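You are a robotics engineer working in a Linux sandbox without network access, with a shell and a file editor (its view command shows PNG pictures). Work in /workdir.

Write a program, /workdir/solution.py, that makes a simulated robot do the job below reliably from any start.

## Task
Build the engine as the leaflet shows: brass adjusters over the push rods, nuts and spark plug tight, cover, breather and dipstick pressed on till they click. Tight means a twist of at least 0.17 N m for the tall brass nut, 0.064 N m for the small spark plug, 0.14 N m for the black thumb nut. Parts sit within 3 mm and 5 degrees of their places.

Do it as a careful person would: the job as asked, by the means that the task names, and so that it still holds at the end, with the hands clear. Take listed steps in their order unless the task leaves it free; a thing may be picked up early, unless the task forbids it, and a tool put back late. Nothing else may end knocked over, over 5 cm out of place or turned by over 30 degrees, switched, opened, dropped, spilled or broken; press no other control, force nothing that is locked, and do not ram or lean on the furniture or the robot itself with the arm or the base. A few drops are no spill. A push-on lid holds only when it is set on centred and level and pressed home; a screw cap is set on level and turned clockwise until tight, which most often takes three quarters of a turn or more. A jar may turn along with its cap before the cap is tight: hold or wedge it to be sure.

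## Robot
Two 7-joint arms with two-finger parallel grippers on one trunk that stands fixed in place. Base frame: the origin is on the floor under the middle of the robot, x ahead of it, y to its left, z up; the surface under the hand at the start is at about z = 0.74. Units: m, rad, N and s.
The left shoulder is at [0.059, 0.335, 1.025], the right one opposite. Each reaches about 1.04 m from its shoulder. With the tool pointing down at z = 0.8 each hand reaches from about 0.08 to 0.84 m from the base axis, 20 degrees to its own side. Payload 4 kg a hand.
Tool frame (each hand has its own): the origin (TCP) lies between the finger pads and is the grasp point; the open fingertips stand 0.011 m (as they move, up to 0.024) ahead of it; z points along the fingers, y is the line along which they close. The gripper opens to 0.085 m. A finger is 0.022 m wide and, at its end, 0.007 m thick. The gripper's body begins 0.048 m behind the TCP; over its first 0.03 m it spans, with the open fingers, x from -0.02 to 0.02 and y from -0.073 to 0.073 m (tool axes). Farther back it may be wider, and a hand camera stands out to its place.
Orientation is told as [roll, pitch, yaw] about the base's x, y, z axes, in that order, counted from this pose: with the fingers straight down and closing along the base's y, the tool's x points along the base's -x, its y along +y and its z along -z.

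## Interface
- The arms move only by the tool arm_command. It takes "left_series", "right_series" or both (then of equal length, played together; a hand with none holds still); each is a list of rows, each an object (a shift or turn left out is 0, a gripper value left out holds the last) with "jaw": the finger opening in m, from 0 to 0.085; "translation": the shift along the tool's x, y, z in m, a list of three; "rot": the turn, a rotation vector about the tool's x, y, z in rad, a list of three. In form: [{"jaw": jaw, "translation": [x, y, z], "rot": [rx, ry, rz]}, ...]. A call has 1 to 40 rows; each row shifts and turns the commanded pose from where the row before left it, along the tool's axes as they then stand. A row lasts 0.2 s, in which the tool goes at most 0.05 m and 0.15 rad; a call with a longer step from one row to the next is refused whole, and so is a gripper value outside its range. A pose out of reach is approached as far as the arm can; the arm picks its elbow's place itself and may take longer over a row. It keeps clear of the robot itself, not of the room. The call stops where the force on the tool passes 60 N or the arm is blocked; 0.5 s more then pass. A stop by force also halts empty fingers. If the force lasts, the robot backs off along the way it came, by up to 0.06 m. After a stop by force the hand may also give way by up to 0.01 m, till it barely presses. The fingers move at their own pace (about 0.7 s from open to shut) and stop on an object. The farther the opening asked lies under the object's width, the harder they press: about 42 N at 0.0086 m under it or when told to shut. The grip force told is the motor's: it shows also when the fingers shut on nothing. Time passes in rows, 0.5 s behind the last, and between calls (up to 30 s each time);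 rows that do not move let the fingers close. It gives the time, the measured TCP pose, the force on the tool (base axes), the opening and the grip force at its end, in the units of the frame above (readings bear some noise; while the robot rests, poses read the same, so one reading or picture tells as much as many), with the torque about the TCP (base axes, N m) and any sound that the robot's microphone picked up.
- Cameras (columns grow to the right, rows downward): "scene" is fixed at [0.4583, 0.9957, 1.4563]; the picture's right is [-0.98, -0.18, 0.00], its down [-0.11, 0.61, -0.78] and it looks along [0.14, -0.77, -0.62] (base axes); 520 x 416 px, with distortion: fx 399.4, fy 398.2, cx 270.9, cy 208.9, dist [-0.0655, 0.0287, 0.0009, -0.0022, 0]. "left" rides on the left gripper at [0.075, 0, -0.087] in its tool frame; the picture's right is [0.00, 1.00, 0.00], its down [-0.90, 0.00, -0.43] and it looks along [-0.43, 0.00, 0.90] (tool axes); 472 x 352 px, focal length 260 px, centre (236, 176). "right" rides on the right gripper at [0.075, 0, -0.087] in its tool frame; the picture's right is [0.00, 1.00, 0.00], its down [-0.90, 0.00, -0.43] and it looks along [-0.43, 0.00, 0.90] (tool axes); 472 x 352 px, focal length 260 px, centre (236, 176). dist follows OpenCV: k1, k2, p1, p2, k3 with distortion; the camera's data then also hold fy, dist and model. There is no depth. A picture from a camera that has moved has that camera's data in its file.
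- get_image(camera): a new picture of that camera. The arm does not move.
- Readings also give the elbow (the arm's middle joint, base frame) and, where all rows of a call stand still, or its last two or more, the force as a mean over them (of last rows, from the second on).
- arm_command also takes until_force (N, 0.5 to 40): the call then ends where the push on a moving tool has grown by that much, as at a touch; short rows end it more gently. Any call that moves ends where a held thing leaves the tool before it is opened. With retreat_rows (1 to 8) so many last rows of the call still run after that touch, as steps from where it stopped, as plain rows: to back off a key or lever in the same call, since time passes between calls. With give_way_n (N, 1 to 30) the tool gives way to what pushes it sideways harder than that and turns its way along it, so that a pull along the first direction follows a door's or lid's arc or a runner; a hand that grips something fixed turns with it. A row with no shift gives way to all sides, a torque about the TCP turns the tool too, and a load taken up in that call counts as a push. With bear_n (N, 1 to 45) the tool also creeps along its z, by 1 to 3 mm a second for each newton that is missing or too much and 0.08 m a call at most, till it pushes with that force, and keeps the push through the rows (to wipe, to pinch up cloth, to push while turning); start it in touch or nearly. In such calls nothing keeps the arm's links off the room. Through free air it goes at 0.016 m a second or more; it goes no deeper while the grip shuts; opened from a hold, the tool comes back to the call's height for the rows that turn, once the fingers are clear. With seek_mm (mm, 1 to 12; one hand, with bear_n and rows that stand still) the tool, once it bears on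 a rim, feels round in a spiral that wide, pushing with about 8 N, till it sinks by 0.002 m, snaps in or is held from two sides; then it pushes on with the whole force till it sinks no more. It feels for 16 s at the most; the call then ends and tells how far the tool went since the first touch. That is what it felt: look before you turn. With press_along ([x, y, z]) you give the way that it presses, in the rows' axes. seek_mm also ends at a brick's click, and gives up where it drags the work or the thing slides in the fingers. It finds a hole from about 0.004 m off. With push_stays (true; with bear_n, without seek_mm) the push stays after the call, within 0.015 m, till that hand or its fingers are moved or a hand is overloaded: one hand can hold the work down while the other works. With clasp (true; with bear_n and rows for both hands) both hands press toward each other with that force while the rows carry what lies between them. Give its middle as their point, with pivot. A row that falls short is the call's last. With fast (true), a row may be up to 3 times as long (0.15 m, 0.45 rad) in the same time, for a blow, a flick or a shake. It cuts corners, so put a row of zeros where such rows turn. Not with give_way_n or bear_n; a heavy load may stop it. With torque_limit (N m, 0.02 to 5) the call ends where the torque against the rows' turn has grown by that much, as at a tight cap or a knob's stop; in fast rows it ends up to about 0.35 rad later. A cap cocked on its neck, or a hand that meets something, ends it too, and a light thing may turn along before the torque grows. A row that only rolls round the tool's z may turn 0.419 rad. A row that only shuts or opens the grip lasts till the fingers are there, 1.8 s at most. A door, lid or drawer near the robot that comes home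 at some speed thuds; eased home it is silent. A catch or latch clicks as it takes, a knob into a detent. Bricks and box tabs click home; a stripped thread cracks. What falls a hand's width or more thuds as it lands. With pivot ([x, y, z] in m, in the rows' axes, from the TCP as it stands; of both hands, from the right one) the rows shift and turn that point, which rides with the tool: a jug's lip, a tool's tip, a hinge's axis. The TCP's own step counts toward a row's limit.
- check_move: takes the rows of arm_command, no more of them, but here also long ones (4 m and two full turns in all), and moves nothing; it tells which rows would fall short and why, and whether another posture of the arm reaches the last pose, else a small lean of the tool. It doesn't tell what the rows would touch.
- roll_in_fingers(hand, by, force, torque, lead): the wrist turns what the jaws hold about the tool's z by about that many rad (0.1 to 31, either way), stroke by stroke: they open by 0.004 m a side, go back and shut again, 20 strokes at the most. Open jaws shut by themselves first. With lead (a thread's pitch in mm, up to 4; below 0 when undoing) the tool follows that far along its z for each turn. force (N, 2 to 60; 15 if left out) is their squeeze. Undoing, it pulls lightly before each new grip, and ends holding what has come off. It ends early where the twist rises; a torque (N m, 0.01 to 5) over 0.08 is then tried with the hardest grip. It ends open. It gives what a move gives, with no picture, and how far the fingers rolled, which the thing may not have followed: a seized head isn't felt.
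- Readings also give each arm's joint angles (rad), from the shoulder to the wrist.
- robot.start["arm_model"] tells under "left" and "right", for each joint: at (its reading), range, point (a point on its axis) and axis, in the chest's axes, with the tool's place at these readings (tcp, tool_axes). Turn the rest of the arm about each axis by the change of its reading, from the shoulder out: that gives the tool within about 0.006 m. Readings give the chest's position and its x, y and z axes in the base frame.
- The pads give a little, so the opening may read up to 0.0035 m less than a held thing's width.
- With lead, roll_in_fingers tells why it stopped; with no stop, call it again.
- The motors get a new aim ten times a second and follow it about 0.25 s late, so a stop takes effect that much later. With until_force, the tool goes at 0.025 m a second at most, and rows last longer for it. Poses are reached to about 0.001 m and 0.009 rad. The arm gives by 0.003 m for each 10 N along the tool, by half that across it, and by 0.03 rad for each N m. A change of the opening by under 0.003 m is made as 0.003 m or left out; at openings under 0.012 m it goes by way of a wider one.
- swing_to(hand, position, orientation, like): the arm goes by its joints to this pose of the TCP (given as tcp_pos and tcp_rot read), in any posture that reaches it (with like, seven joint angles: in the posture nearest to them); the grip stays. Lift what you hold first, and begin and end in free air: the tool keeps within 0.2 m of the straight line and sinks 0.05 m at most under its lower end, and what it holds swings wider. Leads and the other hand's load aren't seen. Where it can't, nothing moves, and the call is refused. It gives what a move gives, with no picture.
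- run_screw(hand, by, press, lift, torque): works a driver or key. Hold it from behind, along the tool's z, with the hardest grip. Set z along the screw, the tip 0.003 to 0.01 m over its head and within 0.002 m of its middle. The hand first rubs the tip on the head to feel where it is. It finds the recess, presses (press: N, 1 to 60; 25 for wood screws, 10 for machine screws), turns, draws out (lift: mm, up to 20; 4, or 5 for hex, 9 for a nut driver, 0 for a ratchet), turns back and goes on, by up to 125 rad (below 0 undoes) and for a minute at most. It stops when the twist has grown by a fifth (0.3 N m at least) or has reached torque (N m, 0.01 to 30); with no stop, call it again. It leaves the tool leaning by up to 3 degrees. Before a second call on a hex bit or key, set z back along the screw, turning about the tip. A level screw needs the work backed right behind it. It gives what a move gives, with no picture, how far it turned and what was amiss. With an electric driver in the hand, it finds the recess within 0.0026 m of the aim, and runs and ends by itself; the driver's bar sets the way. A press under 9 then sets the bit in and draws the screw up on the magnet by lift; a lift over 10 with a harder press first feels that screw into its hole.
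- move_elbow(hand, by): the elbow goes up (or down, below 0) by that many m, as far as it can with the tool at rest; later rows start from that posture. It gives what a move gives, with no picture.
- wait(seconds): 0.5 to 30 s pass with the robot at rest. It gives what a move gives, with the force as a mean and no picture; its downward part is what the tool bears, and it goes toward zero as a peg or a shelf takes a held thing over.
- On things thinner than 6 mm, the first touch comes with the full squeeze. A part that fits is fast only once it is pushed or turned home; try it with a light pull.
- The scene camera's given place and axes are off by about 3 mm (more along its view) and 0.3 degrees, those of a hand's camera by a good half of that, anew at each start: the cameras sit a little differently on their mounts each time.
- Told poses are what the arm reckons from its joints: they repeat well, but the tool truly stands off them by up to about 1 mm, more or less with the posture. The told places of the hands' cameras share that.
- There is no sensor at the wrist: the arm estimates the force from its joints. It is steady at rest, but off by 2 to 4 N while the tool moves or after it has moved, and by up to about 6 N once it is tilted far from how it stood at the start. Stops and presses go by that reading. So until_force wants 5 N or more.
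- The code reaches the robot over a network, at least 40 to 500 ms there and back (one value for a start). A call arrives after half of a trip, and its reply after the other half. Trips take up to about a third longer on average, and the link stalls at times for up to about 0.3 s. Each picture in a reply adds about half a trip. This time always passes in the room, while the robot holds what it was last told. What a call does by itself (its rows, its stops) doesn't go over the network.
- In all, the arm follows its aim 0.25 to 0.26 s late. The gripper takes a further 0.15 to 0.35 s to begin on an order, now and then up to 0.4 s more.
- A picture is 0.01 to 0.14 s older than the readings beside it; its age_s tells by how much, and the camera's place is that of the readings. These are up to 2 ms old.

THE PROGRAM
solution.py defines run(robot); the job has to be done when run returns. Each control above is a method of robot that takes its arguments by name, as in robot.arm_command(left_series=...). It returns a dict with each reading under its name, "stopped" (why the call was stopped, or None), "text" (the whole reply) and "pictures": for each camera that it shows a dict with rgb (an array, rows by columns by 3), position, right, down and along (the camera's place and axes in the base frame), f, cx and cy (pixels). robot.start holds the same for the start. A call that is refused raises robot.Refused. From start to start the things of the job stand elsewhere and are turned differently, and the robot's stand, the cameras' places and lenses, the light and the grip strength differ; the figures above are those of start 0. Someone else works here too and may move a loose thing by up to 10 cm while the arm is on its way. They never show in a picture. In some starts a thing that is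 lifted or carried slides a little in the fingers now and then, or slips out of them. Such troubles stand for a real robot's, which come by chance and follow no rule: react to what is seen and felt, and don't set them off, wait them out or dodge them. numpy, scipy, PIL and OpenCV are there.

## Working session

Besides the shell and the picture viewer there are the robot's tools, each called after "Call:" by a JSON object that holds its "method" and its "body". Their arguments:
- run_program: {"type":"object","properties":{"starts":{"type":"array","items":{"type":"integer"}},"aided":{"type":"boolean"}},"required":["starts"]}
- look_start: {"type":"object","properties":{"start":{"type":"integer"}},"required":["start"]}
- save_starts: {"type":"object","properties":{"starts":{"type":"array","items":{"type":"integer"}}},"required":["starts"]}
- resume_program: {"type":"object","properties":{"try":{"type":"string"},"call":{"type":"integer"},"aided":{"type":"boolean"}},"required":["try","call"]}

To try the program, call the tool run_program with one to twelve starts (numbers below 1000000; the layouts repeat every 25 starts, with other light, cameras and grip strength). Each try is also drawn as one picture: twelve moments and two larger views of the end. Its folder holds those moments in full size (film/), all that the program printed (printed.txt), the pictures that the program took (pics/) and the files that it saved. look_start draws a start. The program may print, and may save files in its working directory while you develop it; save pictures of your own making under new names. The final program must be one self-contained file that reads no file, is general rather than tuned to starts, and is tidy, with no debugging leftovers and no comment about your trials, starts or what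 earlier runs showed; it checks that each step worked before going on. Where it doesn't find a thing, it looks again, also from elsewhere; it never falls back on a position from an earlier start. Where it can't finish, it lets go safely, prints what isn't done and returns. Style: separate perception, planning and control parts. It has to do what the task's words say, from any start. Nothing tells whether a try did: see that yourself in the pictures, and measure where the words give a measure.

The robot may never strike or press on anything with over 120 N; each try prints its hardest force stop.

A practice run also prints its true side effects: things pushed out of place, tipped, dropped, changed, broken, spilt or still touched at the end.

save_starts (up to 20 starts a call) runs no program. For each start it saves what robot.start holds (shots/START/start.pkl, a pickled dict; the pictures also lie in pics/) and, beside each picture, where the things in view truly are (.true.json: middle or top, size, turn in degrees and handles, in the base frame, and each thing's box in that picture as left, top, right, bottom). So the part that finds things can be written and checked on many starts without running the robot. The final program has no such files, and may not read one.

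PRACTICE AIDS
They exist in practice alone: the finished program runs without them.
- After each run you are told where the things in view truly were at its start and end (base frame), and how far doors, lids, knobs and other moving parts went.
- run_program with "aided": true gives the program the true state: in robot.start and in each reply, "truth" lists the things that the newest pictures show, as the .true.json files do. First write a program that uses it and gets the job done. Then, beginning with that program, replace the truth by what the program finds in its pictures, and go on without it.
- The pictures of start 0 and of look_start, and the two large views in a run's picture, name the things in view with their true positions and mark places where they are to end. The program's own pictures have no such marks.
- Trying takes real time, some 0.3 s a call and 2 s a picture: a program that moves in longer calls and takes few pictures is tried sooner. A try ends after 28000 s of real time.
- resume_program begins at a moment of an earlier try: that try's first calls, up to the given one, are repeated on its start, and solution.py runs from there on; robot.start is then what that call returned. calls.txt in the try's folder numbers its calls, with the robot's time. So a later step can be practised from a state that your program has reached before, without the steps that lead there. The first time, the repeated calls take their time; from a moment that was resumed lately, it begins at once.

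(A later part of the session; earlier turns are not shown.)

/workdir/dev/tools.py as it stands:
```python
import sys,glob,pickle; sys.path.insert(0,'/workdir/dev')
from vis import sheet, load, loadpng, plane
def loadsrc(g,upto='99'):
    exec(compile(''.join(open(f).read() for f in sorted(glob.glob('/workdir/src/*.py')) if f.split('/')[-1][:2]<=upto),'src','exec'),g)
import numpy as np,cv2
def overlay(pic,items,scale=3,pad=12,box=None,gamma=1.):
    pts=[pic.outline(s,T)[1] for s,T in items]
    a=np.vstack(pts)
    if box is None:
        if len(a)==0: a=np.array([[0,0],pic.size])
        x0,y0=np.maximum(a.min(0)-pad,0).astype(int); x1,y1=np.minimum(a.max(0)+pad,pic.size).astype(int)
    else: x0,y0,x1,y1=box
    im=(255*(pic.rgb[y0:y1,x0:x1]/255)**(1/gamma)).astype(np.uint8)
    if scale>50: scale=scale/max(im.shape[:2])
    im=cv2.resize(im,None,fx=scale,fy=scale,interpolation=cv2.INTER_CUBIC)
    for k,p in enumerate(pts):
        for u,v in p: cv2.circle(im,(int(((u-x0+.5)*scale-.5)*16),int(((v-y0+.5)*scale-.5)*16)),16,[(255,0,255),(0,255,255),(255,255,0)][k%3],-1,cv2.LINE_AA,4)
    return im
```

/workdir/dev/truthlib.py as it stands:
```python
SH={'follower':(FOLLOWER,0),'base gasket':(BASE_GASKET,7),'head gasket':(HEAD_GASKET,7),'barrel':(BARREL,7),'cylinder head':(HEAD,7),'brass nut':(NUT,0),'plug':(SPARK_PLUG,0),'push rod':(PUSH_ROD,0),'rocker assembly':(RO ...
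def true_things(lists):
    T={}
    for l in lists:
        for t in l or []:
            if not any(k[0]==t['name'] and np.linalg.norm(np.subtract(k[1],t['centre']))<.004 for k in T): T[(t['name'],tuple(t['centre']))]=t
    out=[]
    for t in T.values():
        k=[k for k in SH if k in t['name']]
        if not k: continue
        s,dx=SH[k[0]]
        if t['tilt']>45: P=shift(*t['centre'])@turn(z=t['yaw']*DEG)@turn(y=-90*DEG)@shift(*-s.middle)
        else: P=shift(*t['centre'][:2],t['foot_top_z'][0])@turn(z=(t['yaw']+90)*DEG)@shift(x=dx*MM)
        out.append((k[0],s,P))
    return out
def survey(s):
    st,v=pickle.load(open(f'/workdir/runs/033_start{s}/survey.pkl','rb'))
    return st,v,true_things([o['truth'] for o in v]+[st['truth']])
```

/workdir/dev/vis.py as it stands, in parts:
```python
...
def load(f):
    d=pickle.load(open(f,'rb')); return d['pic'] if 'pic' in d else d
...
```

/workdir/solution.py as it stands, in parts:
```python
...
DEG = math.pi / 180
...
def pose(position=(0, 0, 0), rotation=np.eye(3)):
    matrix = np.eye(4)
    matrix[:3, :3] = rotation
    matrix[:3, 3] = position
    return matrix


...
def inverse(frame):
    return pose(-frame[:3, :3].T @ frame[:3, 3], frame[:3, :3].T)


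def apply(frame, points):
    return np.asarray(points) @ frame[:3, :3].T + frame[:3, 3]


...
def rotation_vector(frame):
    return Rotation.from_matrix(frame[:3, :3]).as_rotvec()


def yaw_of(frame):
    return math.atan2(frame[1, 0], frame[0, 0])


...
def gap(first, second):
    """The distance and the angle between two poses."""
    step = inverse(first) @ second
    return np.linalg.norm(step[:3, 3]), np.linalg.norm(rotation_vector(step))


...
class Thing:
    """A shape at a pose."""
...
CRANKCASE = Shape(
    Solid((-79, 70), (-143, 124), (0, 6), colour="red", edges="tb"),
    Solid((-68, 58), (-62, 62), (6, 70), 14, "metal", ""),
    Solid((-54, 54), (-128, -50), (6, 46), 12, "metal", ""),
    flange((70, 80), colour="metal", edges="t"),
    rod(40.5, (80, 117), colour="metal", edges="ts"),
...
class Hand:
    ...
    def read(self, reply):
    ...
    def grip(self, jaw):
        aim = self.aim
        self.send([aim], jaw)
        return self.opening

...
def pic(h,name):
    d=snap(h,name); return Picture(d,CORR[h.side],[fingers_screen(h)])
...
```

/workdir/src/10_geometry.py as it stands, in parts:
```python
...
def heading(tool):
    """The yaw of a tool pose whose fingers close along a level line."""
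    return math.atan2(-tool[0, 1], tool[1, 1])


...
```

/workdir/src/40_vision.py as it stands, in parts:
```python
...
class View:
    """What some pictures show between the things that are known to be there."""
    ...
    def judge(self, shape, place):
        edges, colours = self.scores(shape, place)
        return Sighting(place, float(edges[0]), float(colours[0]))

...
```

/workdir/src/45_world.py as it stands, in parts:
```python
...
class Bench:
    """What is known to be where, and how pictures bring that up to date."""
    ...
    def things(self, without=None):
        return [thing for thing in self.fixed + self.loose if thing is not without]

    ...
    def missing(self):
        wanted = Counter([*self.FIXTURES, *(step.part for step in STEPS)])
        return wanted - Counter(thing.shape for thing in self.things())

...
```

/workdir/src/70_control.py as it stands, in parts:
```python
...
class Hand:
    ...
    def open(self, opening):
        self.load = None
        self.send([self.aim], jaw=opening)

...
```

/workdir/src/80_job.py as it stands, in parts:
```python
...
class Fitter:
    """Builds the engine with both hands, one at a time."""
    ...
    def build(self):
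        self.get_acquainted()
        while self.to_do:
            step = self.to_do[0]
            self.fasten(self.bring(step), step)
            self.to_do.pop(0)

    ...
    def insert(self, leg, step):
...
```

```bash
cd /workdir; cat dev/exlib.py | head -60; cat dev/util.py | head -70; ls runs/032_start25 runs/022_start25; tail -20 runs/022_start25/printed.txt; tail -8 runs/032_start25/printed.txt; head -5 runs/032_start25/calls.txt
```

```text
import numpy as np, pickle, time
from scipy.spatial.transform import Rotation as Rot
R0=np.diag([-1.,1,-1])
def rpy2R(r): return Rot.from_euler('xyz',r).as_matrix()@R0
def R2rpy(R): return Rot.from_matrix(R@R0.T).as_euler('xyz')
def down(yaw=0,pitch=0,roll=0): return Rot.from_euler('xyz',[roll,pitch,yaw],degrees=True).as_matrix()@R0
CAMP=np.array([.075,0,-.087]); CAMA=np.array([-.4303,0,.9027])
class Arm:
    def __init__(s,robot,side):
        s.r=robot; s.side=side; s.upd(robot.start); s.cp=s.p.copy(); s.cR=s.R.copy(); s.jaw=.085
    def upd(s,o):
        s.o=o
        if s.side+'_tcp_pos' in o:
            s.p=np.array(o[s.side+'_tcp_pos']); s.R=rpy2R(o[s.side+'_tcp_rot']); s.f=np.array(o[s.side+'_contact_force']); s.w=o[s.side+'_grip_width']; s.q=o[s.side+'_joint angles']
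    def rows(s,p,R,step=.045,rstep=.14,jaw=None,p0=None,R0_=None):
        p0=s.cp if p0 is None else p0; Ra=s.cR if R0_ is None else R0_
        rv=Rot.from_matrix(Ra.T@R).as_rotvec(); d=np.array(p)-p0
        n=max(1,int(np.ceil(max(np.linalg.norm(d)/step,np.linalg.norm(rv)/rstep))))
        out=[]
        for i in range(n):
            Ri=Ra@Rot.from_rotvec(rv*i/n).as_matrix()
            r={'translation':(Ri.T@d/n).tolist(),'rot':(rv/n).tolist()}
            if jaw is not None: r['jaw']=jaw
            out.append(r)
        return out
    def cmd(s,rows,**k):
        o=s.r.arm_command(**{s.side+'_series':rows},**k); s.upd(o); return o
    def go(s,p,R=None,step=.045,jaw=None,verbose=True,**k):
        R=s.cR if R is None else R
        rows=s.rows(p,R,step=step,jaw=jaw)
        for i in range(0,len(rows),40):
            o=s.cmd(rows[i:i+40],**k)
            if o['stopped']: break
        if o['stopped']: s.cp=s.p.copy(); s.cR=s.R.copy()
        else: s.cp=np.array(p,float); s.cR=R.copy()
        if verbose: print(s.side,'go',np.round(p,4),'err mm',np.round((s.p-p)*1e3,1),'rot',np.round(Rot.from_matrix(s.R@R.T).as_rotvec(),3),'F',s.f,'w',s.w,'q',s.q,'t',o['t'],o['stopped'],list(o.get('pictures',{})))
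        return o
    def look(s,target,dist,R,**k):
        p=np.array(target)-R@CAMA*dist-R@CAMP
        return s.go(p,R,**k)
    def pic(s,name=None):
        o=s.r.get_image(camera=s.side); p=o['pictures'][s.side]
        if name: pickle.dump({'pic':p,'p':s.p,'R':s.R,'w':s.w,'truth':o.get('truth')},open(name+'.pkl','wb'))
        return p
def fk(model,q):
    R=np.eye(3); t=np.zeros(3); pts=[]; ax=[]
    for a,p,q0,qi in zip(model['axis'],model['point'],model['at'],q):
        a=np.array(a)/np.linalg.norm(a); p=np.array(p)
        pts.append(R@p+t); ax.append(R@a)
        Ri=Rot.from_rotvec(a*(qi-q0)).as_matrix()
        t=R@(p-Ri@p)+t; R=R@Ri
    ch=np.array([0,0,1.0247])
    return R@np.array(model['tcp'])+t+ch, R@np.array(model['tool_axes']).T, np.array(pts)+ch, np.array(ax)

import pickle
CAM={'left':np.array([.0739,.0002,-.0884]),'right':np.array([.0754,.0013,-.087])}
CAMA=np.array([-.4303,0,.9027])
def lookpose(h,t,d,yaw,pitch):
    T=tool_pose((0,0,0),yaw*DEG,pitch*DEG)
    return shift(*(np.array(t)-T[:3,:3]@(CAMA*d+CAM[h.side])))@T
def snap(h,name,side=None):
    o=h.robot.get_image(camera=side or h.side); p=o['pictures'][side or h.side]
    pickle.dump({'pic':p,'T':h.pose,'w':h.opening,'truth':o.get('truth'),'o':{k:v for k,v in o.items() if k not in('pictures','arm_model')}},open(name+'.pkl','wb')); return p
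def st(h,tag=''):
    o=h.reply
    extra=[l for l in o['text'].split('\n') if not l.startswith(('left_','right_','chest','t:'))]
    print(tag,h.side[0],(h.pose[:3,3]*1e3).round(1),'F',h.force,'w %.1f'%(h.opening*1e3),'g',o[h.side+'_grasp_force'],'t',o['t'],'|',[e[:260] for e in extra if 'joints allow' not in e])
def hop(h,T,z=.97,**k):
    h.move(at_height(h.aim,max(z,h.aim[2,3])),at_height(T,max(z,T[2,3])),T,**k)

CORR={'left':shift(.66e-3,-3.25e-3,.35e-3)@turn(.5e-3,-1.5e-3,-1e-3),'right':shift(-2.56e-3,-1.47e-3,-1.82e-3)@turn(-1.83e-3,1.8e-3,.7e-3)}
E0=shift(.57,.1,.74)
def fingers_screen(h):
    w=h.opening*500; t=fingertip(h.opening)*1e3
    return Thing(Shape(*[s for fr in BOTH_FINGERS for s in (Solid((-11.5,11.5),(t-38,t+.5),(w-.3,w+7.5),frame=fr),Solid((-8,8),(t-40,t-6),(w+6,w+14),frame=fr),Solid((-19,19),(-80,t-37),(w,w+30),frame=fr))],spacing=50),h.pose)
def pic(h,name):
    d=snap(h,name); return Picture(d,CORR[h.side],[fingers_screen(h)])
def ps(T): return '%s rot %s'%((T[:3,3]*1e3).round(1),(rotation_vector(T)/DEG).round(1))
def locate(h,shape,T,name,yaw,pitch=10,d=.19,free=(3e-3,3e-3,0,0,0,.05),z=.97):
    hop(h,lookpose(h,apply(T,shape.middle),d,yaw,pitch),z=z,jaw=.085); p=pic(h,name)
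    sh=grid([.004,.004],.0007); T=shift(*sh[np.argmax(p.edge_scores(shape,T,sh))])@T
    f=fit(shape,T,[p],free,reaches=(3,2,1.5,1.5)); print(name,ps(f.pose),round(f.support,2)); return f.pose
def inhand(h,shape,G,name):
    p=pic(h,name); T=h.pose@inverse(G)
    f=fit(shape,T,[p],(2e-3,.5e-3,2e-3,.02,.03,.01),about=h.pose@shift(z=.015),reaches=(3,2,1.5,1.5)); print(name,'moved in hand',ps(inverse(h.pose)@f.pose@G),round(f.support,2),f.points); return inverse(f.pose)@h.pose
def touch(h,depth,force=6,step=.001,**k):
    n=int(min(40,math.ceil(depth/step))); a=h.aim
    return h.send([shift(z=-depth*(i+1)/n)@a for i in range(n)],until_force=force,**k)
def grasp(x,y,tipz,yaw,w,pitch=0):
    """tool pose in the part frame: fingertips at tipz (mm) when closed on width w"""
    return tool_pose((x*MM,y*MM,tipz*MM),yaw*DEG,pitch*DEG)@shift(z=-fingertip(w*MM))
def pick(h,T,w,pre=14,squeeze=10,z=.97):
    hop(h,shift(z=.035)@T,z=z,jaw=(w+pre)*MM); h.move(T,step=.015); h.trim(T); h.grip(max(0,w-squeeze)*MM); st(h,'grip')
    got=h.pose.copy(); h.move(shift(z=.03)@T,step=.01); return got
def truth(h,name):
    for c in (h.side,'scene'):
        o=h.robot.get_image(camera=c)
        t=[(t['centre'],t['yaw'],t['tilt']) for t in o.get('truth',[]) if name in t['name']]
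        if t: print('TRUTH',name,t); return
def hands(robot):
    if 'arm_model' not in robot.start or 'chest position' not in robot.start or 'left_tcp_pos' not in robot.start:
        o=robot.wait(seconds=.5); s=pickle.load(open('/workdir/shots/0/start.pkl','rb'))
        robot.start={**s,**o,'arm_model':s['arm_model']}
    return Hand(robot,'left'),Hand(robot,'right')
def peck(h,mouth,probe=.004,clear=.6,spread=.8,tries=25,force=5):
    ax=np.arange(-30,31)*.1; X,Y=np.meshgrid(ax,ax,indexing='ij'); belief=np.exp(-(X**2+Y**2)/2/spread**2)
    for k in range(tries):
        i=np.unravel_index(np.argmax(ndimage.gaussian_filter(belief,5)),X.shape)
        T=shift(X[i]*MM,Y[i]*MM,.002)@mouth
        h.send(glide(h.aim,at_height(h.aim,max(T[2,3],h.aim[2,3])),.004)+[T,T]) if k else h.move(T,step=.008)
        touch(h,.002+probe,force,.001); e=(h.pose[:3,3]-mouth[:3,3])*1e3
        print(' peck',k,e.round(1),end='')
        if e[2]<-probe*650: print(); return h.aim
        belief*=1-.85*np.exp(-(np.hypot(X-e[0],Y-e[1])/clear)**4)
    raise Trouble('no way in')
def place(h,shape,G,seat,name,above,force=6,z=.99,extra=.004,look=True,step=.002,probe=.004):
    """above: height of the part over its seat at which the way in begins"""
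    hop(h,shift(z=above+.012)@seat@G,z=z)
    if look: G=inhand(h,shape,G,name+'h')
    peck(h,shift(z=above)@seat@G,probe)
    left=(h.aim@inverse(G))[2,3]-seat[2,3]+extra
    while left>1e-4:
        d=min(left,40*step); left-=d
runs/022_start25:
calls.txt
film
film.png
pics
plug.pkl
printed.txt
solution.py

runs/032_start25:
calls.txt
coveron_0.pkl
coveron_1.pkl
coveron_2.pkl
coveron_3.pkl
coveron_4.pkl
dip.pkl
film
film.png
pics
printed.txt
solution.py
TRUTH brass [([0.54, 0.06, 0.92], [0.905, 0.935], 7.0, 0)]
plug [ 700.3 -199.2  747. ] rot [0. 0. 0.] 0.57
grip r [ 700.1 -198.6  811.8] F [-1.7  0.   0.8] w 11.9 g 42.6 t 620.7 | []
Traceback (most recent call last):
  File "solution.py", line 779, in run
    hop(R,shift(z=.03)@seat@G,z=1.01); inhand(R,SPARK_PLUG,G,'plugh')
    ~~~^^^^^^^^^^^^^^^^^^^^^^^^^^^^^^
  File "solution.py", line 680, in hop
    h.move(at_height(h.aim,max(z,h.aim[2,3])),at_height(T,max(z,T[2,3])),T,**k)
    ~~~~~~^^^^^^^^^^^^^^^^^^^^^^^^^^^^^^^^^^^^^^^^^^^^^^^^^^^^^^^^^^^^^^^^^^^^^
  File "solution.py", line 648, in move
    self.follow(poses, jaw)
    ~~~~~~~~~~~^^^^^^^^^^^^
  File "solution.py", line 636, in follow
    raise Trouble(f"the {self.side} arm fell short: {self.reply['stopped']}")
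<run_path>.Trouble: the right arm fell short: None
bear 10 -2.9 l [547.6 100.  981.8] F [-2.7  1.3  9.8] w 0.0 g 33.0 t 1529.7 | []
TRUTH cover [([0.547, 0.099, 0.936], [0.914, 0.959], 90.0, 0)]
bear 20 -4.1 l [547.4 100.3 980.6] F [-6.1  3.7 20.8] w 0.0 g 33.1 t 1531.5 | ['heard: snap']
TRUTH cover [([0.547, 0.1, 0.935], [0.913, 0.958], 90.0, 0)]
['stopped', 'text', 't', 'heard', 'truth', 'pictures']
off l [ 547.8  100.  1028.4] F [-0.9 -0.5 -1.9] w 0.0 g 34.7 t 1533.1 | []
TRUTH cover [([0.547, 0.1, 0.935], [0.913, 0.958], 90.0, 0)]
dip [560.9 -99.6 750. ] axis [-0.94  0.35  0.  ] 0.5
1 3.5 s arm_command
2 7.7 s arm_command
3 7.8 s get_image
4 10.5 s arm_command
5 11.9 s arm_command
```

```bash
cd /workdir; grep -h "roll" runs/02*/printed.txt | head -8; python3 - <<'E'
import pickle
s=pickle.load(open('shots/0/start.pkl','rb')); print(list(s.keys()))
E
cat dev/ex8.py | head -30
```

```text
roll r [539.6  59.5 952.4] F [ 2.3  0.6 -0.2] w 34.3 g 0.2 t 329.9 | ['fingers rolled: 6.283', 'strokes: 3']
roll r [539.5  59.8 949.9] F [ 1.5 -0.5 -0.1] w 34.3 g 0.0 t 400.2 | ['fingers rolled: 14.992', 'strokes: 6']
[0.03, 0.28, -0.07] ['stopped', 'text', 't', 'fingers rolled', 'strokes', 'truth', 'pictures']
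roll r [539.5  59.9 948.2] F [-0.4  0.2  0. ] w 34.3 g 0.1 t 460.4 | ['fingers rolled: 13.963', 'strokes: 5']
[-0.06, 0.08, -0.1] ['stopped', 'text', 't', 'fingers rolled', 'strokes', 'truth', 'pictures']
roll r [538.7  59.7 947.8] F [ 0.3 -1.6 -0.6] w 34.3 g 0.1 t 485.4 | ['fingers rolled: 1.658', 'strokes: 3', 'stopped: the twist at the wrist rose to the torque asked for']
[0.24, 0.26, 0.01] ['stopped', 'text', 't', 'fingers rolled', 'strokes', 'truth', 'pictures']
roll r [539.1  59.7 948. ] F [ 0.8 -1.2 -0.6] w 34.3 g 0.1 t 496.8 | ['fingers rolled: 0.017', 'strokes: 2', 'stopped: the twist at the wrist rose to the torque asked for']
['stopped', 'text', 't', 'left_tcp_pos', 'left_tcp_rot', 'left_contact_force', 'left_wrist_torque', 'left_grip_width', 'left_grasp_force', 'left_joint angles', 'left_elbow', 'right_tcp_pos', 'right_tcp_rot', 'right_contact_force', 'right_wrist_torque', 'right_grip_width', 'right_grasp_force', 'right_joint angles', 'right_elbow', 'chest position', 'chest axes', 'pictures', 'arm_model']
def run(robot):
    L,R=hands(robot); cal(robot)
    P=relocate(L,BARREL,'barrel',7,-90)
    G=grasp(-26.5,0,56-18,-90,16)
    got=pick(L,P@G,16,pre=5,squeeze=16); G=inverse(P)@got
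    place(L,BARREL,G,E0@shift(z=.0815),'barrel',.177-.0815,z=1.02,step=.003,force=10)
    L.grip(.0213); L.move(at_height(L.aim,.99)); truth(L,'barrel')
    P=relocate(L,HEAD_GASKET,'copper',7,90)
    G=grasp(-55.6,0,-6,90,9)
    got=pick(L,P@G,9,pre=6); G=inverse(P)@got
    place(L,HEAD_GASKET,G,E0@shift(z=.1375),'copper',.177-.1375,extra=-.007,step=.003)
    L.grip(.013); L.move(at_height(L.aim,.99)); truth(L,'copper')
    P=relocate(L,HEAD,'finned',7,180)
    G=grasp(-8,0,27,180,48)
    got=pick(L,P@G,48,pre=12); G=inverse(P)@got
    place(L,HEAD,G,E0@shift(z=.139),'head',.177-.139,z=1.02,force=10)
    L.grip(.056); L.move(at_height(L.aim,1.02)); truth(L,'finned')
    for k,(yaw,pitch) in enumerate([(180,20),(90,10),(0,10),(270,10),(45,-15),(135,-15)]):
        hop(L,lookpose(L,(.56,.1,.91),.15,yaw,pitch),z=1.,jaw=.085); snap(L,f'stack_{k}')
    L.move(at_height(L.aim,1.05),tool_pose([.35,.45,1.05],90*DEG))
```

```bash
cd /workdir; cat > dev/trace.py <<'E'


# ---------------- development trace (not part of the final program) ----------------
import pickle as _pk, time as _tm, functools as _ft, traceback as _tb, os as _os
np.set_printoptions(suppress=True, linewidth=220, precision=1)
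_LOG = open(globals().get('LOGFILE', 'log.txt'), 'w'); _S = {'n': 0, 't': 0, 'truth': [], 'depth': 0, 'f': None}
exec(open('/workdir/dev/truthlib.py').read())
def _log(*a): print('%4d %5.0f %s' % (_S['n'], _S['t'], ' ' * _S['depth']) + ' '.join(map(str, a)), file=_LOG, flush=True)
def _p(T): return '[%.1f %.1f %.1f]' % tuple(T[:3, 3] * 1e3)
def _d(T): return _p(T) + '(%.1f %.1f %.1f)' % tuple(rotation_vector(T) / DEG)
def _tool(T): return _p(T) + '%d/%d' % (round(heading(T) / DEG), round(-math.degrees(math.atan2(-T[2, 0], -T[2, 2]))))
def _terr(part, P):
    tr = [t for t in _S['truth'] or [] if any(k in t['name'] and v[0] is part for k, v in SH.items())]
    if not tr: return ''
    m = apply(P, part.middle); t = min(tr, key=lambda t: np.linalg.norm(m - t['centre']))
    return 'T%s tilt %.0f/%.0f' % ((m - t['centre']) * 1e3, t['tilt'], math.degrees(math.acos(np.clip(P[2, 2], -1, 1))))
class _Rec:
    def __init__(s, r):
        s.r, s.start, s.Refused = r, r.start, getattr(r, 'Refused', Exception)
        s.f = open('calls.pkl', 'wb') if not globals().get('REPLAY') else None
        if s.f: _pk.dump(r.start, s.f)
    def __getattr__(s, name):
        def call(**k):
            _S['n'] += 1
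            try: o = getattr(s.r, name)(**k)
            except s.Refused as e:
                _log('REFUSED', name, e)
                if s.f: _pk.dump((name, k, {'refused': str(e)}), s.f)
                raise
            _S['t'] = o.get('t', _S['t']); _S['truth'] = o.get('truth', [])
            if s.f:
                oo = {**o, 'pictures': {c: {**p, 'rgb': cv2.imencode('.png', np.asarray(p['rgb']))[1]} for c, p in o.get('pictures', {}).items()}}
                _pk.dump((name, k, oo), s.f); s.f.flush()
            extra = [l[:200] for l in o['text'].split('\n') if not l.startswith(('left_', 'right_', 'chest', 't:')) and l.strip() and 'changed by as much' not in l]
            if name != 'get_image' and extra: _log('  !', name, extra)
            return o
        return call
def _wrap(cls, name, pre=None, post=None, deep=True):
    f = getattr(cls, name) if isinstance(cls, type) else cls[name]
    @_ft.wraps(f)
    def g(*a, **k):
        before = pre(*a, **k) if pre else None
        if isinstance(before, str): _log(name, before)
        _S['depth'] += deep
        try: r = f(*a, **k)
        except Trouble as e:
            if not getattr(e, 'logged', 0): _log('TROUBLE in', name, type(e).__name__, e); e.logged = 1
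            raise
        finally: _S['depth'] -= deep
        txt = post(r, before, *a, **k) if post else None
        if txt: _log(name, '->', txt)
        return r
    setattr(cls, name, g) if isinstance(cls, type) else cls.__setitem__(name, g)
_PARTS = {p.name: p for p in Bench.SEARCH_ORDER}
def _save(f):
    if globals().get('REPLAY'): return
    ser = lambda ts: [(t.shape.name, t.pose) for t in ts]
    _pk.dump(dict(n=_S['n'], fixed=ser(f.bench.fixed), loose=ser(f.bench.loose), left=len(f.to_do), start=_S['start'],
                  cams=[h.camera.__dict__ for h in f.hands]), open('state%d.pkl' % (len(STEPS) - len(f.to_do)), 'wb'))
def _leg(l): return l and '%s %s %s > %s %s c%.1f w%.0f p%.0f,%.0f' % (l.thing.shape.name, l.hand.side, _tool(l.take.place @ l.hold.tool), _tool(l.leave.place @ l.hold.tool), 'final' if l.final else 'aside', l.cost, l.hold.width * 1e3, (l.take.opening - l.hold.width) * 1e3, (l.leave.opening - l.hold.width) * 1e3)
exec(open('/workdir/dev/hooks.py').read())
_run = run
def run(robot):
    t0, c0 = _tm.time(), _tm.process_time()
    if globals().get('RESUME'):
        st = _pk.load(open(RESUME, 'rb')); o = robot.wait(seconds=.5); robot.start = {**st['start'], **o, 'arm_model': st['start']['arm_model']}; _S['n'] = st['n'] + 1
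        def acquainted(f):
            f.bench.fixed, f.bench.loose = ([Thing(_PARTS[n], P) for n, P in st[k]] for k in ('fixed', 'loose'))
            f.to_do = f.to_do[len(STEPS) - st['left']:]
            for h, c in zip(f.hands, st['cams']): h.camera.__dict__.update(c)
        Fitter.get_acquainted = acquainted
    _S['start'] = {k: v for k, v in robot.start.items() if k != 'pictures'}
    try: _run(_Rec(robot))
    except Exception:
        _log(_tb.format_exc()); print(_tb.format_exc()[-500:])
        if globals().get('REPLAY'): raise
    _log('END real %.0f cpu %.0f' % (_tm.time() - t0, _tm.process_time() - c0))
E
cat > dev/hooks.py <<'E'
def _bring(f, step): _save(f); _S['f'] = f; return '===== %d %s' % (len(STEPS) - len(f.to_do), step.part.name)
_wrap(Fitter, 'bring', _bring)
_wrap(Fitter, 'get_acquainted', None, lambda r, b, f: '; '.join('%s %s' % (t.shape.name, _p(t.pose)) for t in f.bench.things()) + ' engine ' + _d(f.bench.the(CRANKCASE).pose) + ' missing ' + str([p.name for p in f.bench.missing()]))
_wrap(Fitter, 'survey', lambda f: '')
_wrap(Fitter, 'look_for', lambda f, part, near=None: part.name + str(near))
_wrap(Bench, 'search', lambda b, *a: set(b.things()), lambda r, old, b, *a: '; '.join('%s %s' % (t.shape.name, _p(t.pose)) for t in b.things() if t not in old and old), deep=False)
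_wrap(Fitter, 'choose', None, lambda r, *a: _leg(r))
_wrap(Fitter, 'pick_up', lambda f, leg, *a: _leg(leg))
_wrap(Fitter, 'set_down', lambda f, leg, grip: _d(grip.resting))
_wrap(Fitter, 'recover', lambda f, leg, *a: '', lambda r, *a: str(r))
_wrap(Fitter, 'insert', lambda *a: '')
_wrap(Fitter, 'is_in_place', None, lambda r, *a: str(r))
_wrap(Fitter, 'screw_on', lambda *a: '')
_wrap(Fitter, 'press_on', lambda *a: '')
_wrap(Fitter, 'come_over', lambda f, h, tool, *a: h.side + _tool(tool))
_wrap(Bench, 'review', lambda b, t, *a: t.pose.copy(), lambda r, old, b, t, pics, *a: (not r or gap(old, t.pose)[0] > 2e-3 or _S['f'] and t.shape is _S['f'].to_do[0].part) and '%s %s moved %s %.0fdeg score %.2f %s' % (t.shape.name, r, (t.middle - apply(old, t.shape.middle)) * 1e3, gap(old, t.pose)[1] / DEG, View(pics, b.things(t)).judge(t.shape, t.pose).score, _terr(t.shape, t.pose)))
_wrap(Bench, 'refine', lambda b, t, *a: t.pose.copy(), lambda r, old, b, t, *a: '%s %s by %s %s' % (t.shape.name, _d(t.pose), (t.pose - old)[:3, 3] * 1e3, _terr(t.shape, t.pose)))
_wrap(Bench, 'drift', None, lambda r, _, b, host, *a: '%s %s %.2fdeg' % (host.name, (r @ b.the(host).pose - b.the(host).pose)[:3, 3] * 1e3, yaw_of(r) / DEG))
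_wrap(Bench, 'sight_at', None, lambda r, _, b, part, place, *a: '%s %.2f/%.2f off %s %s' % (part.name, r.edges, r.colours, _d(inverse(place) @ r.pose), _terr(part, place)))
_wrap(globals(), 'sight_load', None, lambda r, _, pic, load: '%.2f/%.2f mid %s turn %s %s' % (r.edges, r.colours, (apply(r.pose, load.shape.middle) - load.middle) * 1e3, rotation_vector(r.pose @ inverse(load.pose)) / DEG, _terr(load.shape, pic.gripper.pose @ r.pose)))
_wrap(Hand, 'close_on', None, lambda r, _, h, part, hold, tool: 'w %.1f off %s' % (h.opening * 1e3, _d(inverse(tool) @ h.pose)))
_wrap(Hand, 'ease_in', lambda h, mouth, bottom, push: 'mouth %s bottom %.1f' % (_tool(mouth), bottom * 1e3), lambda r, _, h, mouth, bottom, push: 'at %s rel bottom %.1f %s' % ((h.pose - mouth)[:2, 3] * 1e3, (h.height - bottom) * 1e3, _terr(h.load.shape, h.pose @ h.load.pose)))
_wrap(Hand, '_feel_for_hole', lambda h, centre, *a: 'first %s' % ((h.pose - centre)[:3, 3] * 1e3))
_wrap(Hand, '_tap', None, lambda r, _, h, centre, spot, rim: '%s z-rim %.1f' % ((h.pose - centre)[:2, 3] * 1e3, (h.height - rim) * 1e3))
_wrap(Hand, 'screw', None, lambda r, _, h, *a: '%s %s' % (r, _p(h.pose)))
E
cat > dev/replay.py <<'E'
"""replay(run_dir, stop=n): runs the run's own solution.py against its recorded replies; returns globals"""
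import sys,pickle,cv2,numpy as np
sys.path.insert(0,'/workdir/dev')
from tools import *
def calls(d):
    f=open(f'/workdir/runs/{d}/calls.pkl','rb'); start=pickle.load(f); out=[]
    while True:
        try: out.append(pickle.load(f))
        except (EOFError,pickle.UnpicklingError): return start,out
def dec(o): return {**o,'pictures':{c:{**p,'rgb':cv2.imdecode(p['rgb'],1)} for c,p in o.get('pictures',{}).items()}}
class Stop(BaseException): pass
class Player:
    class Refused(Exception): pass
    def __init__(s,d,stop): s.start,s.c=calls(d); s.i=0; s.stop=stop
    def __getattr__(s,name):
        def call(**k):
            if s.i>=min(s.stop,len(s.c)): raise Stop()
            n,kk,o=s.c[s.i]; s.i+=1; assert n==name,(s.i,n,name)
            if 'refused' in o: raise s.Refused(o['refused'])
            return dec(o)
        return call
E
cat > dev/build.sh <<'E'
#!/bin/bash
# build.sh [final | trace [statefile]]
cd /workdir; cat src/*.py > solution.py
if [ "$1" != final ]; then [ -n "$1" ] && echo "RESUME='/workdir/$1'" >> solution.py; cat dev/trace.py >> solution.py; fi
python3 -c "import ast;ast.parse(open('solution.py').read())"
[ -n "$1" -a "$1" != final ] && python3 -c "import pickle;print('resume at call',pickle.load(open('/workdir/$1','rb'))['n'])"
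true
E
dev/build.sh; wc solution.py
```

```text
 2033 11653 99187 solution.py
```

Call:
{"method": "run_program", "body": {"starts": [25], "aided": true}}

```text
start 25: the program did not end by itself; ended at 48135 s after 22428 calls; force stops 0; side effects: none; picture: runs/034_start25/film.png
truly, at the start (base frame, m): cam follower middle [0.645, -0.145, 0.754], turned 8.0 degrees; push rod middle [0.7, -0.241, 0.791], turned -90.0 degrees; push rod middle [0.7, -0.283, 0.791], turned -90.0 degrees; yellow base gasket middle [0.696, 0.338, 0.753], turned -87.0 degrees; cylinder barrel middle [0.387, 0.252, 0.768], turned 81.0 degrees; copper head gasket middle [0.702, 0.474, 0.753], turned -94.0 degrees; finned cylinder head middle [0.385, 0.512, 0.774], turned 133.0 degrees; rocker assembly middle [0.574, -0.331, 0.756], turned -54.0 degrees; tall brass nut middle [0.588, -0.218, 0.751], turned 94.0 degrees; tall brass nut middle [0.744, -0.042, 0.751], turned -145.0 degrees; tall brass nut middle [0.636, -0.405, 0.751], turned -138.0 degrees; tall brass nut middle [0.738, 0.092, 0.751], turned -175.0 degrees; small spark plug middle [0.7, -0.199, 0.78], turned -90.0 degrees; black thumb nut middle [0.715, 0.002, 0.747], turned -7.0 degrees; red rocker cover middle [0.836, -0.054, 0.762], turned 60.0 degrees; blue breather middle [0.414, -0.179, 0.754], turned -19.0 degrees
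truly, at the end (base frame, m): cylinder barrel middle [0.563, 0.1, 0.849], turned -90.0 degrees; copper head gasket middle [0.562, 0.1, 0.878], turned -90.0 degrees; finned cylinder head middle [0.562, 0.099, 0.913], turned -90.0 degrees; tall brass nut middle [0.6, 0.14, 0.92], turned 163.0 degrees; tall brass nut middle [0.54, 0.14, 0.92], turned 85.0 degrees; tall brass nut middle [0.54, 0.06, 0.92], turned -71.0 degrees; tall brass nut middle [0.6, 0.06, 0.92], turned -83.0 degrees; small spark plug middle [0.6, 0.076, 0.912], turned -50.0 degrees; black thumb nut middle [0.715, 0.002, 0.747], turned -7.0 degrees; red rocker cover middle [0.836, -0.054, 0.762], turned 60.0 degrees; blue breather middle [0.414, -0.179, 0.754], turned -19.0 degrees; yellow dipstick middle [0.562, -0.1, 0.749], turned -22.0 degrees; leaflet middle [0.904, 0.324, 0.873], turned -95.0 degrees
brass nut: the right arm fell short: out of reach
```

```bash
cd /workdir; ls -la runs/034_start25 | head -30; wc runs/034_start25/log.txt; cut -c1-230 runs/034_start25/log.txt | head -130
```

```text
total 116368
drwxr-xr-x  4 agent agent      4096 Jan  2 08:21 .
drwxr-xr-x 47 agent agent      4096 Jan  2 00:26 ..
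-rw-r--r--  1 agent agent 113422613 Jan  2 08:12 calls.pkl
-rw-r--r--  1 agent agent    700521 Jan  1  1970 calls.txt
drwxr-xr-x  2 agent agent      4096 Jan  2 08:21 film
-rw-r--r--  1 agent agent    892508 Jan  1  1970 film.png
-rw-r--r--  1 agent agent   3868883 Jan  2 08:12 log.txt
drwxr-xr-x  2 agent agent      4096 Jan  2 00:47 pics
-rw-r--r--  1 agent agent        50 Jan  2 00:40 printed.txt
-rw-r--r--  1 agent agent     99187 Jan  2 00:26 solution.py
-rw-r--r--  1 agent agent     10160 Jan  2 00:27 state0.pkl
-rw-r--r--  1 agent agent     10160 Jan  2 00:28 state1.pkl
-rw-r--r--  1 agent agent     10161 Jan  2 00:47 state10.pkl
-rw-r--r--  1 agent agent     10160 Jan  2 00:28 state2.pkl
-rw-r--r--  1 agent agent     10160 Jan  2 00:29 state3.pkl
-rw-r--r--  1 agent agent     10160 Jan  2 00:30 state4.pkl
-rw-r--r--  1 agent agent     10160 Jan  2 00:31 state5.pkl
-rw-r--r--  1 agent agent     10160 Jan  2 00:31 state6.pkl
-rw-r--r--  1 agent agent     10160 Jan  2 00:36 state7.pkl
-rw-r--r--  1 agent agent     10160 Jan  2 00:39 state8.pkl
-rw-r--r--  1 agent agent     10161 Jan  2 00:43 state9.pkl
  44679  581799 3868883 runs/034_start25/log.txt
   0     0  survey 
   1     5     ! arm_command ["left joints allow a turn about the tool's z of: [1.571, -4.538]"]
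   2    12     ! arm_command ["right joints allow a turn about the tool's z of: [2.094, -4.887]"]
   4    15     ! arm_command ["right joints allow a turn about the tool's z of: [3.665, -2.618]"]
   6    19     ! arm_command ["right joints allow a turn about the tool's z of: [3.84, -3.491]"]
   8    23     ! arm_command ["right joints allow a turn about the tool's z of: [3.316, -3.84]"]
  10    30     ! arm_command ["right joints allow a turn about the tool's z of: [4.538, -1.571]"]
  11    34     ! arm_command ["left joints allow a turn about the tool's z of: [3.316, -4.363]"]
  13    37     ! arm_command ["left joints allow a turn about the tool's z of: [2.094, -3.84]"]
  15    41     ! arm_command ["left joints allow a turn about the tool's z of: [3.316, -4.014]"]
  17    44     ! arm_command ["left joints allow a turn about the tool's z of: [3.665, -3.665]"]
  19    48     ! arm_command ["left joints allow a turn about the tool's z of: [3.84, -3.142]"]
  21    51     ! arm_command ["left joints allow a turn about the tool's z of: [4.189, -2.094]"]
  23    86    ! arm_command ["left joints allow a turn about the tool's z of: [2.443, -4.538]"]
  25    90    ! arm_command ["left joints allow a turn about the tool's z of: [3.84, -2.967]"]
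  27    94    ! arm_command ["left joints allow a turn about the tool's z of: [5.585, -1.745]"]
  28    94  refine -> crankcase [569.5 99.7 740.0](0.0 0.0 -0.1) by [0.8 0.  0. ] 
  28    94 get_acquainted -> crankcase [569.5 99.7 740.0]; leaflet [807.3 334.6 741.0]; rack [698.9 -220.6 740.0]; gasket rest [698.2 395.5 740.0]; base gasket [702.0 337.9 752.0]; head gasket [707.6 472.9 752.0]; barrel [379.0 25
  28    94 bring ===== 0 cam follower
  28    94  choose -> cam follower right [635.1 -143.6 777.7]165/30 > [518.3 108.1 848.7]-165/30 final c1.7 w12 p14,9
  29   100    ! arm_command ["left joints allow a turn about the tool's z of: [1.571, -4.538]"]
  30   106    ! arm_command ["right joints allow a turn about the tool's z of: [3.142, -4.363]"]
  31   106  review -> cam follower True moved [0.3 0.5 0. ] 0deg score 0.60 T[-1.4 -0.3  0. ] tilt 0/0
  31   106  pick_up cam follower right [635.4 -143.1 777.7]165/30 > [518.1 110.3 848.7]180/30 final c1.6 w12 p14,9
  32   110     ! arm_command ["right joints allow a turn about the tool's z of: [3.316, -4.712]"]
  33   110   review -> cam follower True moved [ 0.6 -0.3  0. ] 0deg score 0.78 T[-0.8 -0.6  0. ] tilt 0/0
  33   110   refine -> cam follower [644.2 -145.6 740.0](0.0 0.0 -0.0) by [0. 0. 0.] T[-0.8 -0.6  0. ] tilt 0/0
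  34   111     ! arm_command ["right joints allow a turn about the tool's z of: [3.316, -4.712]"]
  35   115     ! arm_command ["right joints allow a turn about the tool's z of: [3.316, -4.887]"]
  36   116     ! arm_command ["right joints allow a turn about the tool's z of: [3.316, -4.887]"]
  37   118      ! arm_command ["right joints allow a turn about the tool's z of: [3.316, -4.887]"]
  37   118   close_on -> w 11.9 off [0.4 0.3 -0.3](-0.1 0.2 0.1)
  38   120     ! arm_command ["right joints allow a turn about the tool's z of: [3.316, -4.712]"]
  39   120   sight_load -> 0.59/1.00 mid [-0.2 -0.1 -0.1] turn [ 0. -0.  0.] T[-0.7  0.1 -0.6] tilt 1/0
  39   120  insert 
  40   124     ! arm_command ["right joints allow a turn about the tool's z of: [2.967, -4.712]"]
  41   124   sight_load -> 0.58/1.00 mid [ 0.1 -0.   0.2] turn [ 0. -0.  0.] T[-0.3 -0.7  0.1] tilt 1/0
  41   124   drift -> crankcase [-0.1 -0.1  0.5] 0.22deg
  41   124   ease_in mouth [518.1 109.9 858.8]-180/30 bottom 847.8
  42   125      ! arm_command ["right joints allow a turn about the tool's z of: [2.967, -4.712]"]
  43   127      ! arm_command ["right joints allow a turn about the tool's z of: [2.967, -4.712]"]
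  44   130      ! arm_command ["right joints allow a turn about the tool's z of: [2.967, -4.887]"]
  44   130   ease_in -> at [-0.3 -0.1] rel bottom 0.9 T[-0.8 -0.1 -0.5] tilt 1/0
  45   131     ! arm_command ["right joints allow a turn about the tool's z of: [2.967, -4.887]"]
  46   133     ! arm_command ["right joints allow a turn about the tool's z of: [2.793, -4.712]"]
  47   133   drift -> crankcase [-0.  -0.   0.3] 0.15deg
  47   133   sight_at -> cam follower 0.35/1.00 off [-0.4 0.5 0.3](0.0 -0.1 -0.0) T[-0.4 -0.7  0. ] tilt 1/0
  47   133  is_in_place -> True
  47   133 bring ===== 1 cam follower
  47   133  choose -> cam follower right [636.6 -7.5 790.5]180/0 > [525.0 95.1 855.5]-75/0 final c6.8 w12 p5,5
  48   137    ! arm_command ["right joints allow a turn about the tool's z of: [3.84, -3.316]"]
  49   137  review -> cam follower True moved [ 0.9 -0.2  0. ] 0deg score 0.66 T[-0.5 -0.7 -0. ] tilt 0/0
  49   137  pick_up cam follower right [637.5 -7.7 790.5]180/0 > [525.0 95.1 855.5]-75/0 final c6.7 w12 p5,5
  50   140     ! arm_command ["right joints allow a turn about the tool's z of: [2.793, -3.84]"]
  51   140   review -> cam follower True moved [-0.3  0.2  0. ] 0deg score 0.78 T[-0.8 -0.5 -0. ] tilt 0/0
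  51   140   refine -> cam follower [631.4 -7.6 746.0](0.0 0.0 0.0) by [ 0.2 -0.1  0. ] T[-0.6 -0.6 -0. ] tilt 0/0
  52   141     ! arm_command ["right joints allow a turn about the tool's z of: [2.793, -3.84]"]
  53   145     ! arm_command ["right joints allow a turn about the tool's z of: [2.967, -3.84]"]
  54   146     ! arm_command ["right joints allow a turn about the tool's z of: [2.967, -3.84]"]
  55   148      ! arm_command ["right joints allow a turn about the tool's z of: [2.967, -3.84]"]
  55   148   close_on -> w 11.9 off [-0.7 0.4 -1.4](-0.1 -0.0 0.1)
  56   150     ! arm_command ["right joints allow a turn about the tool's z of: [2.793, -3.84]"]
  57   150   sight_load -> 0.62/1.00 mid [-0.2 -0.  -0.1] turn [ 0. -0.  0.] T[-1.1 -0.8  0.4] tilt 2/0
  57   150  insert 
  58   155     ! arm_command ["right joints allow a turn about the tool's z of: [4.538, -2.269]"]
  59   155   sight_load -> 0.56/1.00 mid [-0.  -0.1  0. ] turn [0. 0. 0.] T[ 0.4 -0.8  0.4] tilt 1/0
  59   155   drift -> crankcase [0.1 0.2 0.4] 0.24deg
  59   155   ease_in mouth [525.3 94.6 866.2]-75/0 bottom 856.4
  60   156      ! arm_command ["right joints allow a turn about the tool's z of: [4.538, -2.269]"]
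  61   158      ! arm_command ["right joints allow a turn about the tool's z of: [4.538, -2.269]"]
  62   160      ! arm_command ["right joints allow a turn about the tool's z of: [4.538, -2.269]"]
  62   160   ease_in -> at [0.2 0.1] rel bottom 1.3 T[-0.1 -0.7 -0.1] tilt 1/0
  63   162     ! arm_command ["right joints allow a turn about the tool's z of: [4.538, -2.269]"]
  64   164     ! arm_command ["right joints allow a turn about the tool's z of: [4.538, -2.269]"]
  65   164   drift -> crankcase [-0.1  0.   0.5] 0.14deg
  65   164   sight_at -> cam follower 0.48/1.00 off [-0.0 0.0 0.3](-0.0 0.0 -0.0) T[-0.5  0.3  0. ] tilt 1/0
  65   164  is_in_place -> True
  65   164 bring ===== 2 base gasket
  65   164  choose -> base gasket left [646.7 330.1 770.5]93/0 > [513.9 94.8 860.5]90/0 final c0.8 w9 p6,6
  66   171    ! arm_command ["right joints allow a turn about the tool's z of: [4.538, -1.571]"]
  67   176    ! arm_command ["left joints allow a turn about the tool's z of: [1.745, -5.061]"]
  68   176  review -> base gasket True moved [0.7 0.2 0. ] 0deg score 0.92 T[-0.2 -0.3 -0.2] tilt 0/0
  68   176  pick_up base gasket left [647.5 330.2 770.5]93/0 > [513.9 94.8 860.5]90/0 final c0.6 w9 p6,6
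  69   180     ! arm_command ["left joints allow a turn about the tool's z of: [2.094, -5.236]"]
  70   180   review -> base gasket True moved [-0.2 -0.5  0. ] 0deg score 0.91 T[-0.5 -0.8 -0.2] tilt 0/0
  70   180   refine -> base gasket [702.7 337.9 752.0](0.0 0.0 3.0) by [0.1 0.3 0. ] T[-0.3 -0.4 -0.2] tilt 0/0
  71   181     ! arm_command ["left joints allow a turn about the tool's z of: [2.094, -5.236]"]
  72   184     ! arm_command ["left joints allow a turn about the tool's z of: [2.094, -5.236]"]
  73   186     ! arm_command ["left joints allow a turn about the tool's z of: [2.094, -5.236]"]
  74   187      ! arm_command ["left joints allow a turn about the tool's z of: [2.094, -5.236]"]
  74   187   close_on -> w 8.9 off [0.2 0.2 -0.4](0.1 -0.2 0.1)
  75   189     ! arm_command ["left joints allow a turn about the tool's z of: [2.094, -5.236]"]
  76   189   sight_load -> 0.73/1.00 mid [0.3 0.1 0. ] turn [-0.  -0.2  0. ] T[-0.7 -1.1 -0.1] tilt 0/0
  76   189  insert 
  77   193     ! arm_command ["left joints allow a turn about the tool's z of: [2.793, -4.887]"]
  78   193   sight_load -> 0.76/1.00 mid [ 0.  0. -0.] turn [-0.  -0.1  0. ] T[-0.1 -1.2  0.2] tilt 0/0
  78   193   drift -> crankcase [ 0.  0. -0.] -0.04deg
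  78   193   ease_in mouth [514.0 95.1 935.9]90/0 bottom 856.0
  79   194      ! arm_command ["left joints allow a turn about the tool's z of: [2.793, -4.887]"]
  80   196      ! arm_command ["left joints allow a turn about the tool's z of: [2.793, -4.887]"]
  81   205      ! arm_command ["left joints allow a turn about the tool's z of: [2.793, -5.061]"]
  82   210      ! arm_command ["left joints allow a turn about the tool's z of: [2.793, -5.061]"]
  82   210    _feel_for_hole first [ -0.3  -0.  -77. ]
  83   212        ! arm_command ["left joints allow a turn about the tool's z of: [2.793, -5.061]"]
  84   214        ! arm_command ["left joints allow a turn about the tool's z of: [2.793, -5.061]"]
  84   214     _tap -> [-0.5  0.3] z-rim 3.2
  85   215        ! arm_command ["left joints allow a turn about the tool's z of: [2.793, -5.061]"]
  86   217        ! arm_command ["left joints allow a turn about the tool's z of: [2.793, -5.061]"]
  86   217     _tap -> [-0.2  0.2] z-rim -4.8
  87   218      ! arm_command ["left joints allow a turn about the tool's z of: [2.793, -5.061]"]
  87   218   ease_in -> at [-0.3  0.4] rel bottom 0.0 T[-0.7 -0.  -1.1] tilt 1/0
  88   219     ! arm_command ["left joints allow a turn about the tool's z of: [2.793, -5.061]"]
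  89   221     ! arm_command ["left joints allow a turn about the tool's z of: [2.793, -4.887]"]
  90   221   drift -> crankcase [-0.1 -0.3 -0.1] -0.08deg
  90   221   sight_at -> base gasket 0.76/0.99 off [-0.5 -0.4 0.5](0.3 0.0 -0.3) T[ 0.5 -0.3 -0.2] tilt 0/0
  90   221  is_in_place -> True
  90   221 bring ===== 3 barrel
  90   221  choose -> barrel left [405.2 249.2 802.0]-99/0 > [543.0 99.8 883.5]90/0 final c0.6 w15 p6,6
  91   229    ! arm_command ["left joints allow a turn about the tool's z of: [6.109, -2.793]"]
  92   229  review -> barrel True moved [ 0.5 -0.3  0. ] 0deg score 0.91 T[-0.6 -0.1  0. ] tilt 0/0
  92   229  pick_up barrel left [405.7 248.9 802.0]-99/0 > [543.0 99.8 883.5]90/0 final c0.6 w15 p6,6
  93   232     ! arm_command ["left joints allow a turn about the tool's z of: [5.934, -2.618]"]
  94   232   review -> barrel True moved [-0.1  0.4  0. ] 0deg score 0.91 T[-0.7  0.3  0. ] tilt 0/0
  94   232   refine -> barrel [379.4 253.1 740.0](0.0 0.0 171.2) by [ 0.  -0.3  0. ] T[-0.7  0.   0. ] tilt 0/0
  95   234     ! arm_command ["left joints allow a turn about the tool's z of: [5.934, -2.618]"]
  96   237     ! arm_command ["left joints allow a turn about the tool's z of: [5.934, -2.618]"]
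  97   238     ! arm_command ["left joints allow a turn about the tool's z of: [5.934, -2.618]"]
  98   240      ! arm_command ["left joints allow a turn about the tool's z of: [5.934, -2.618]"]
  98   240   close_on -> w 14.9 off [0.1 -0.1 0.1](0.1 0.0 0.1)
  99   242     ! arm_command ["left joints allow a turn about the tool's z of: [5.934, -2.618]"]
```

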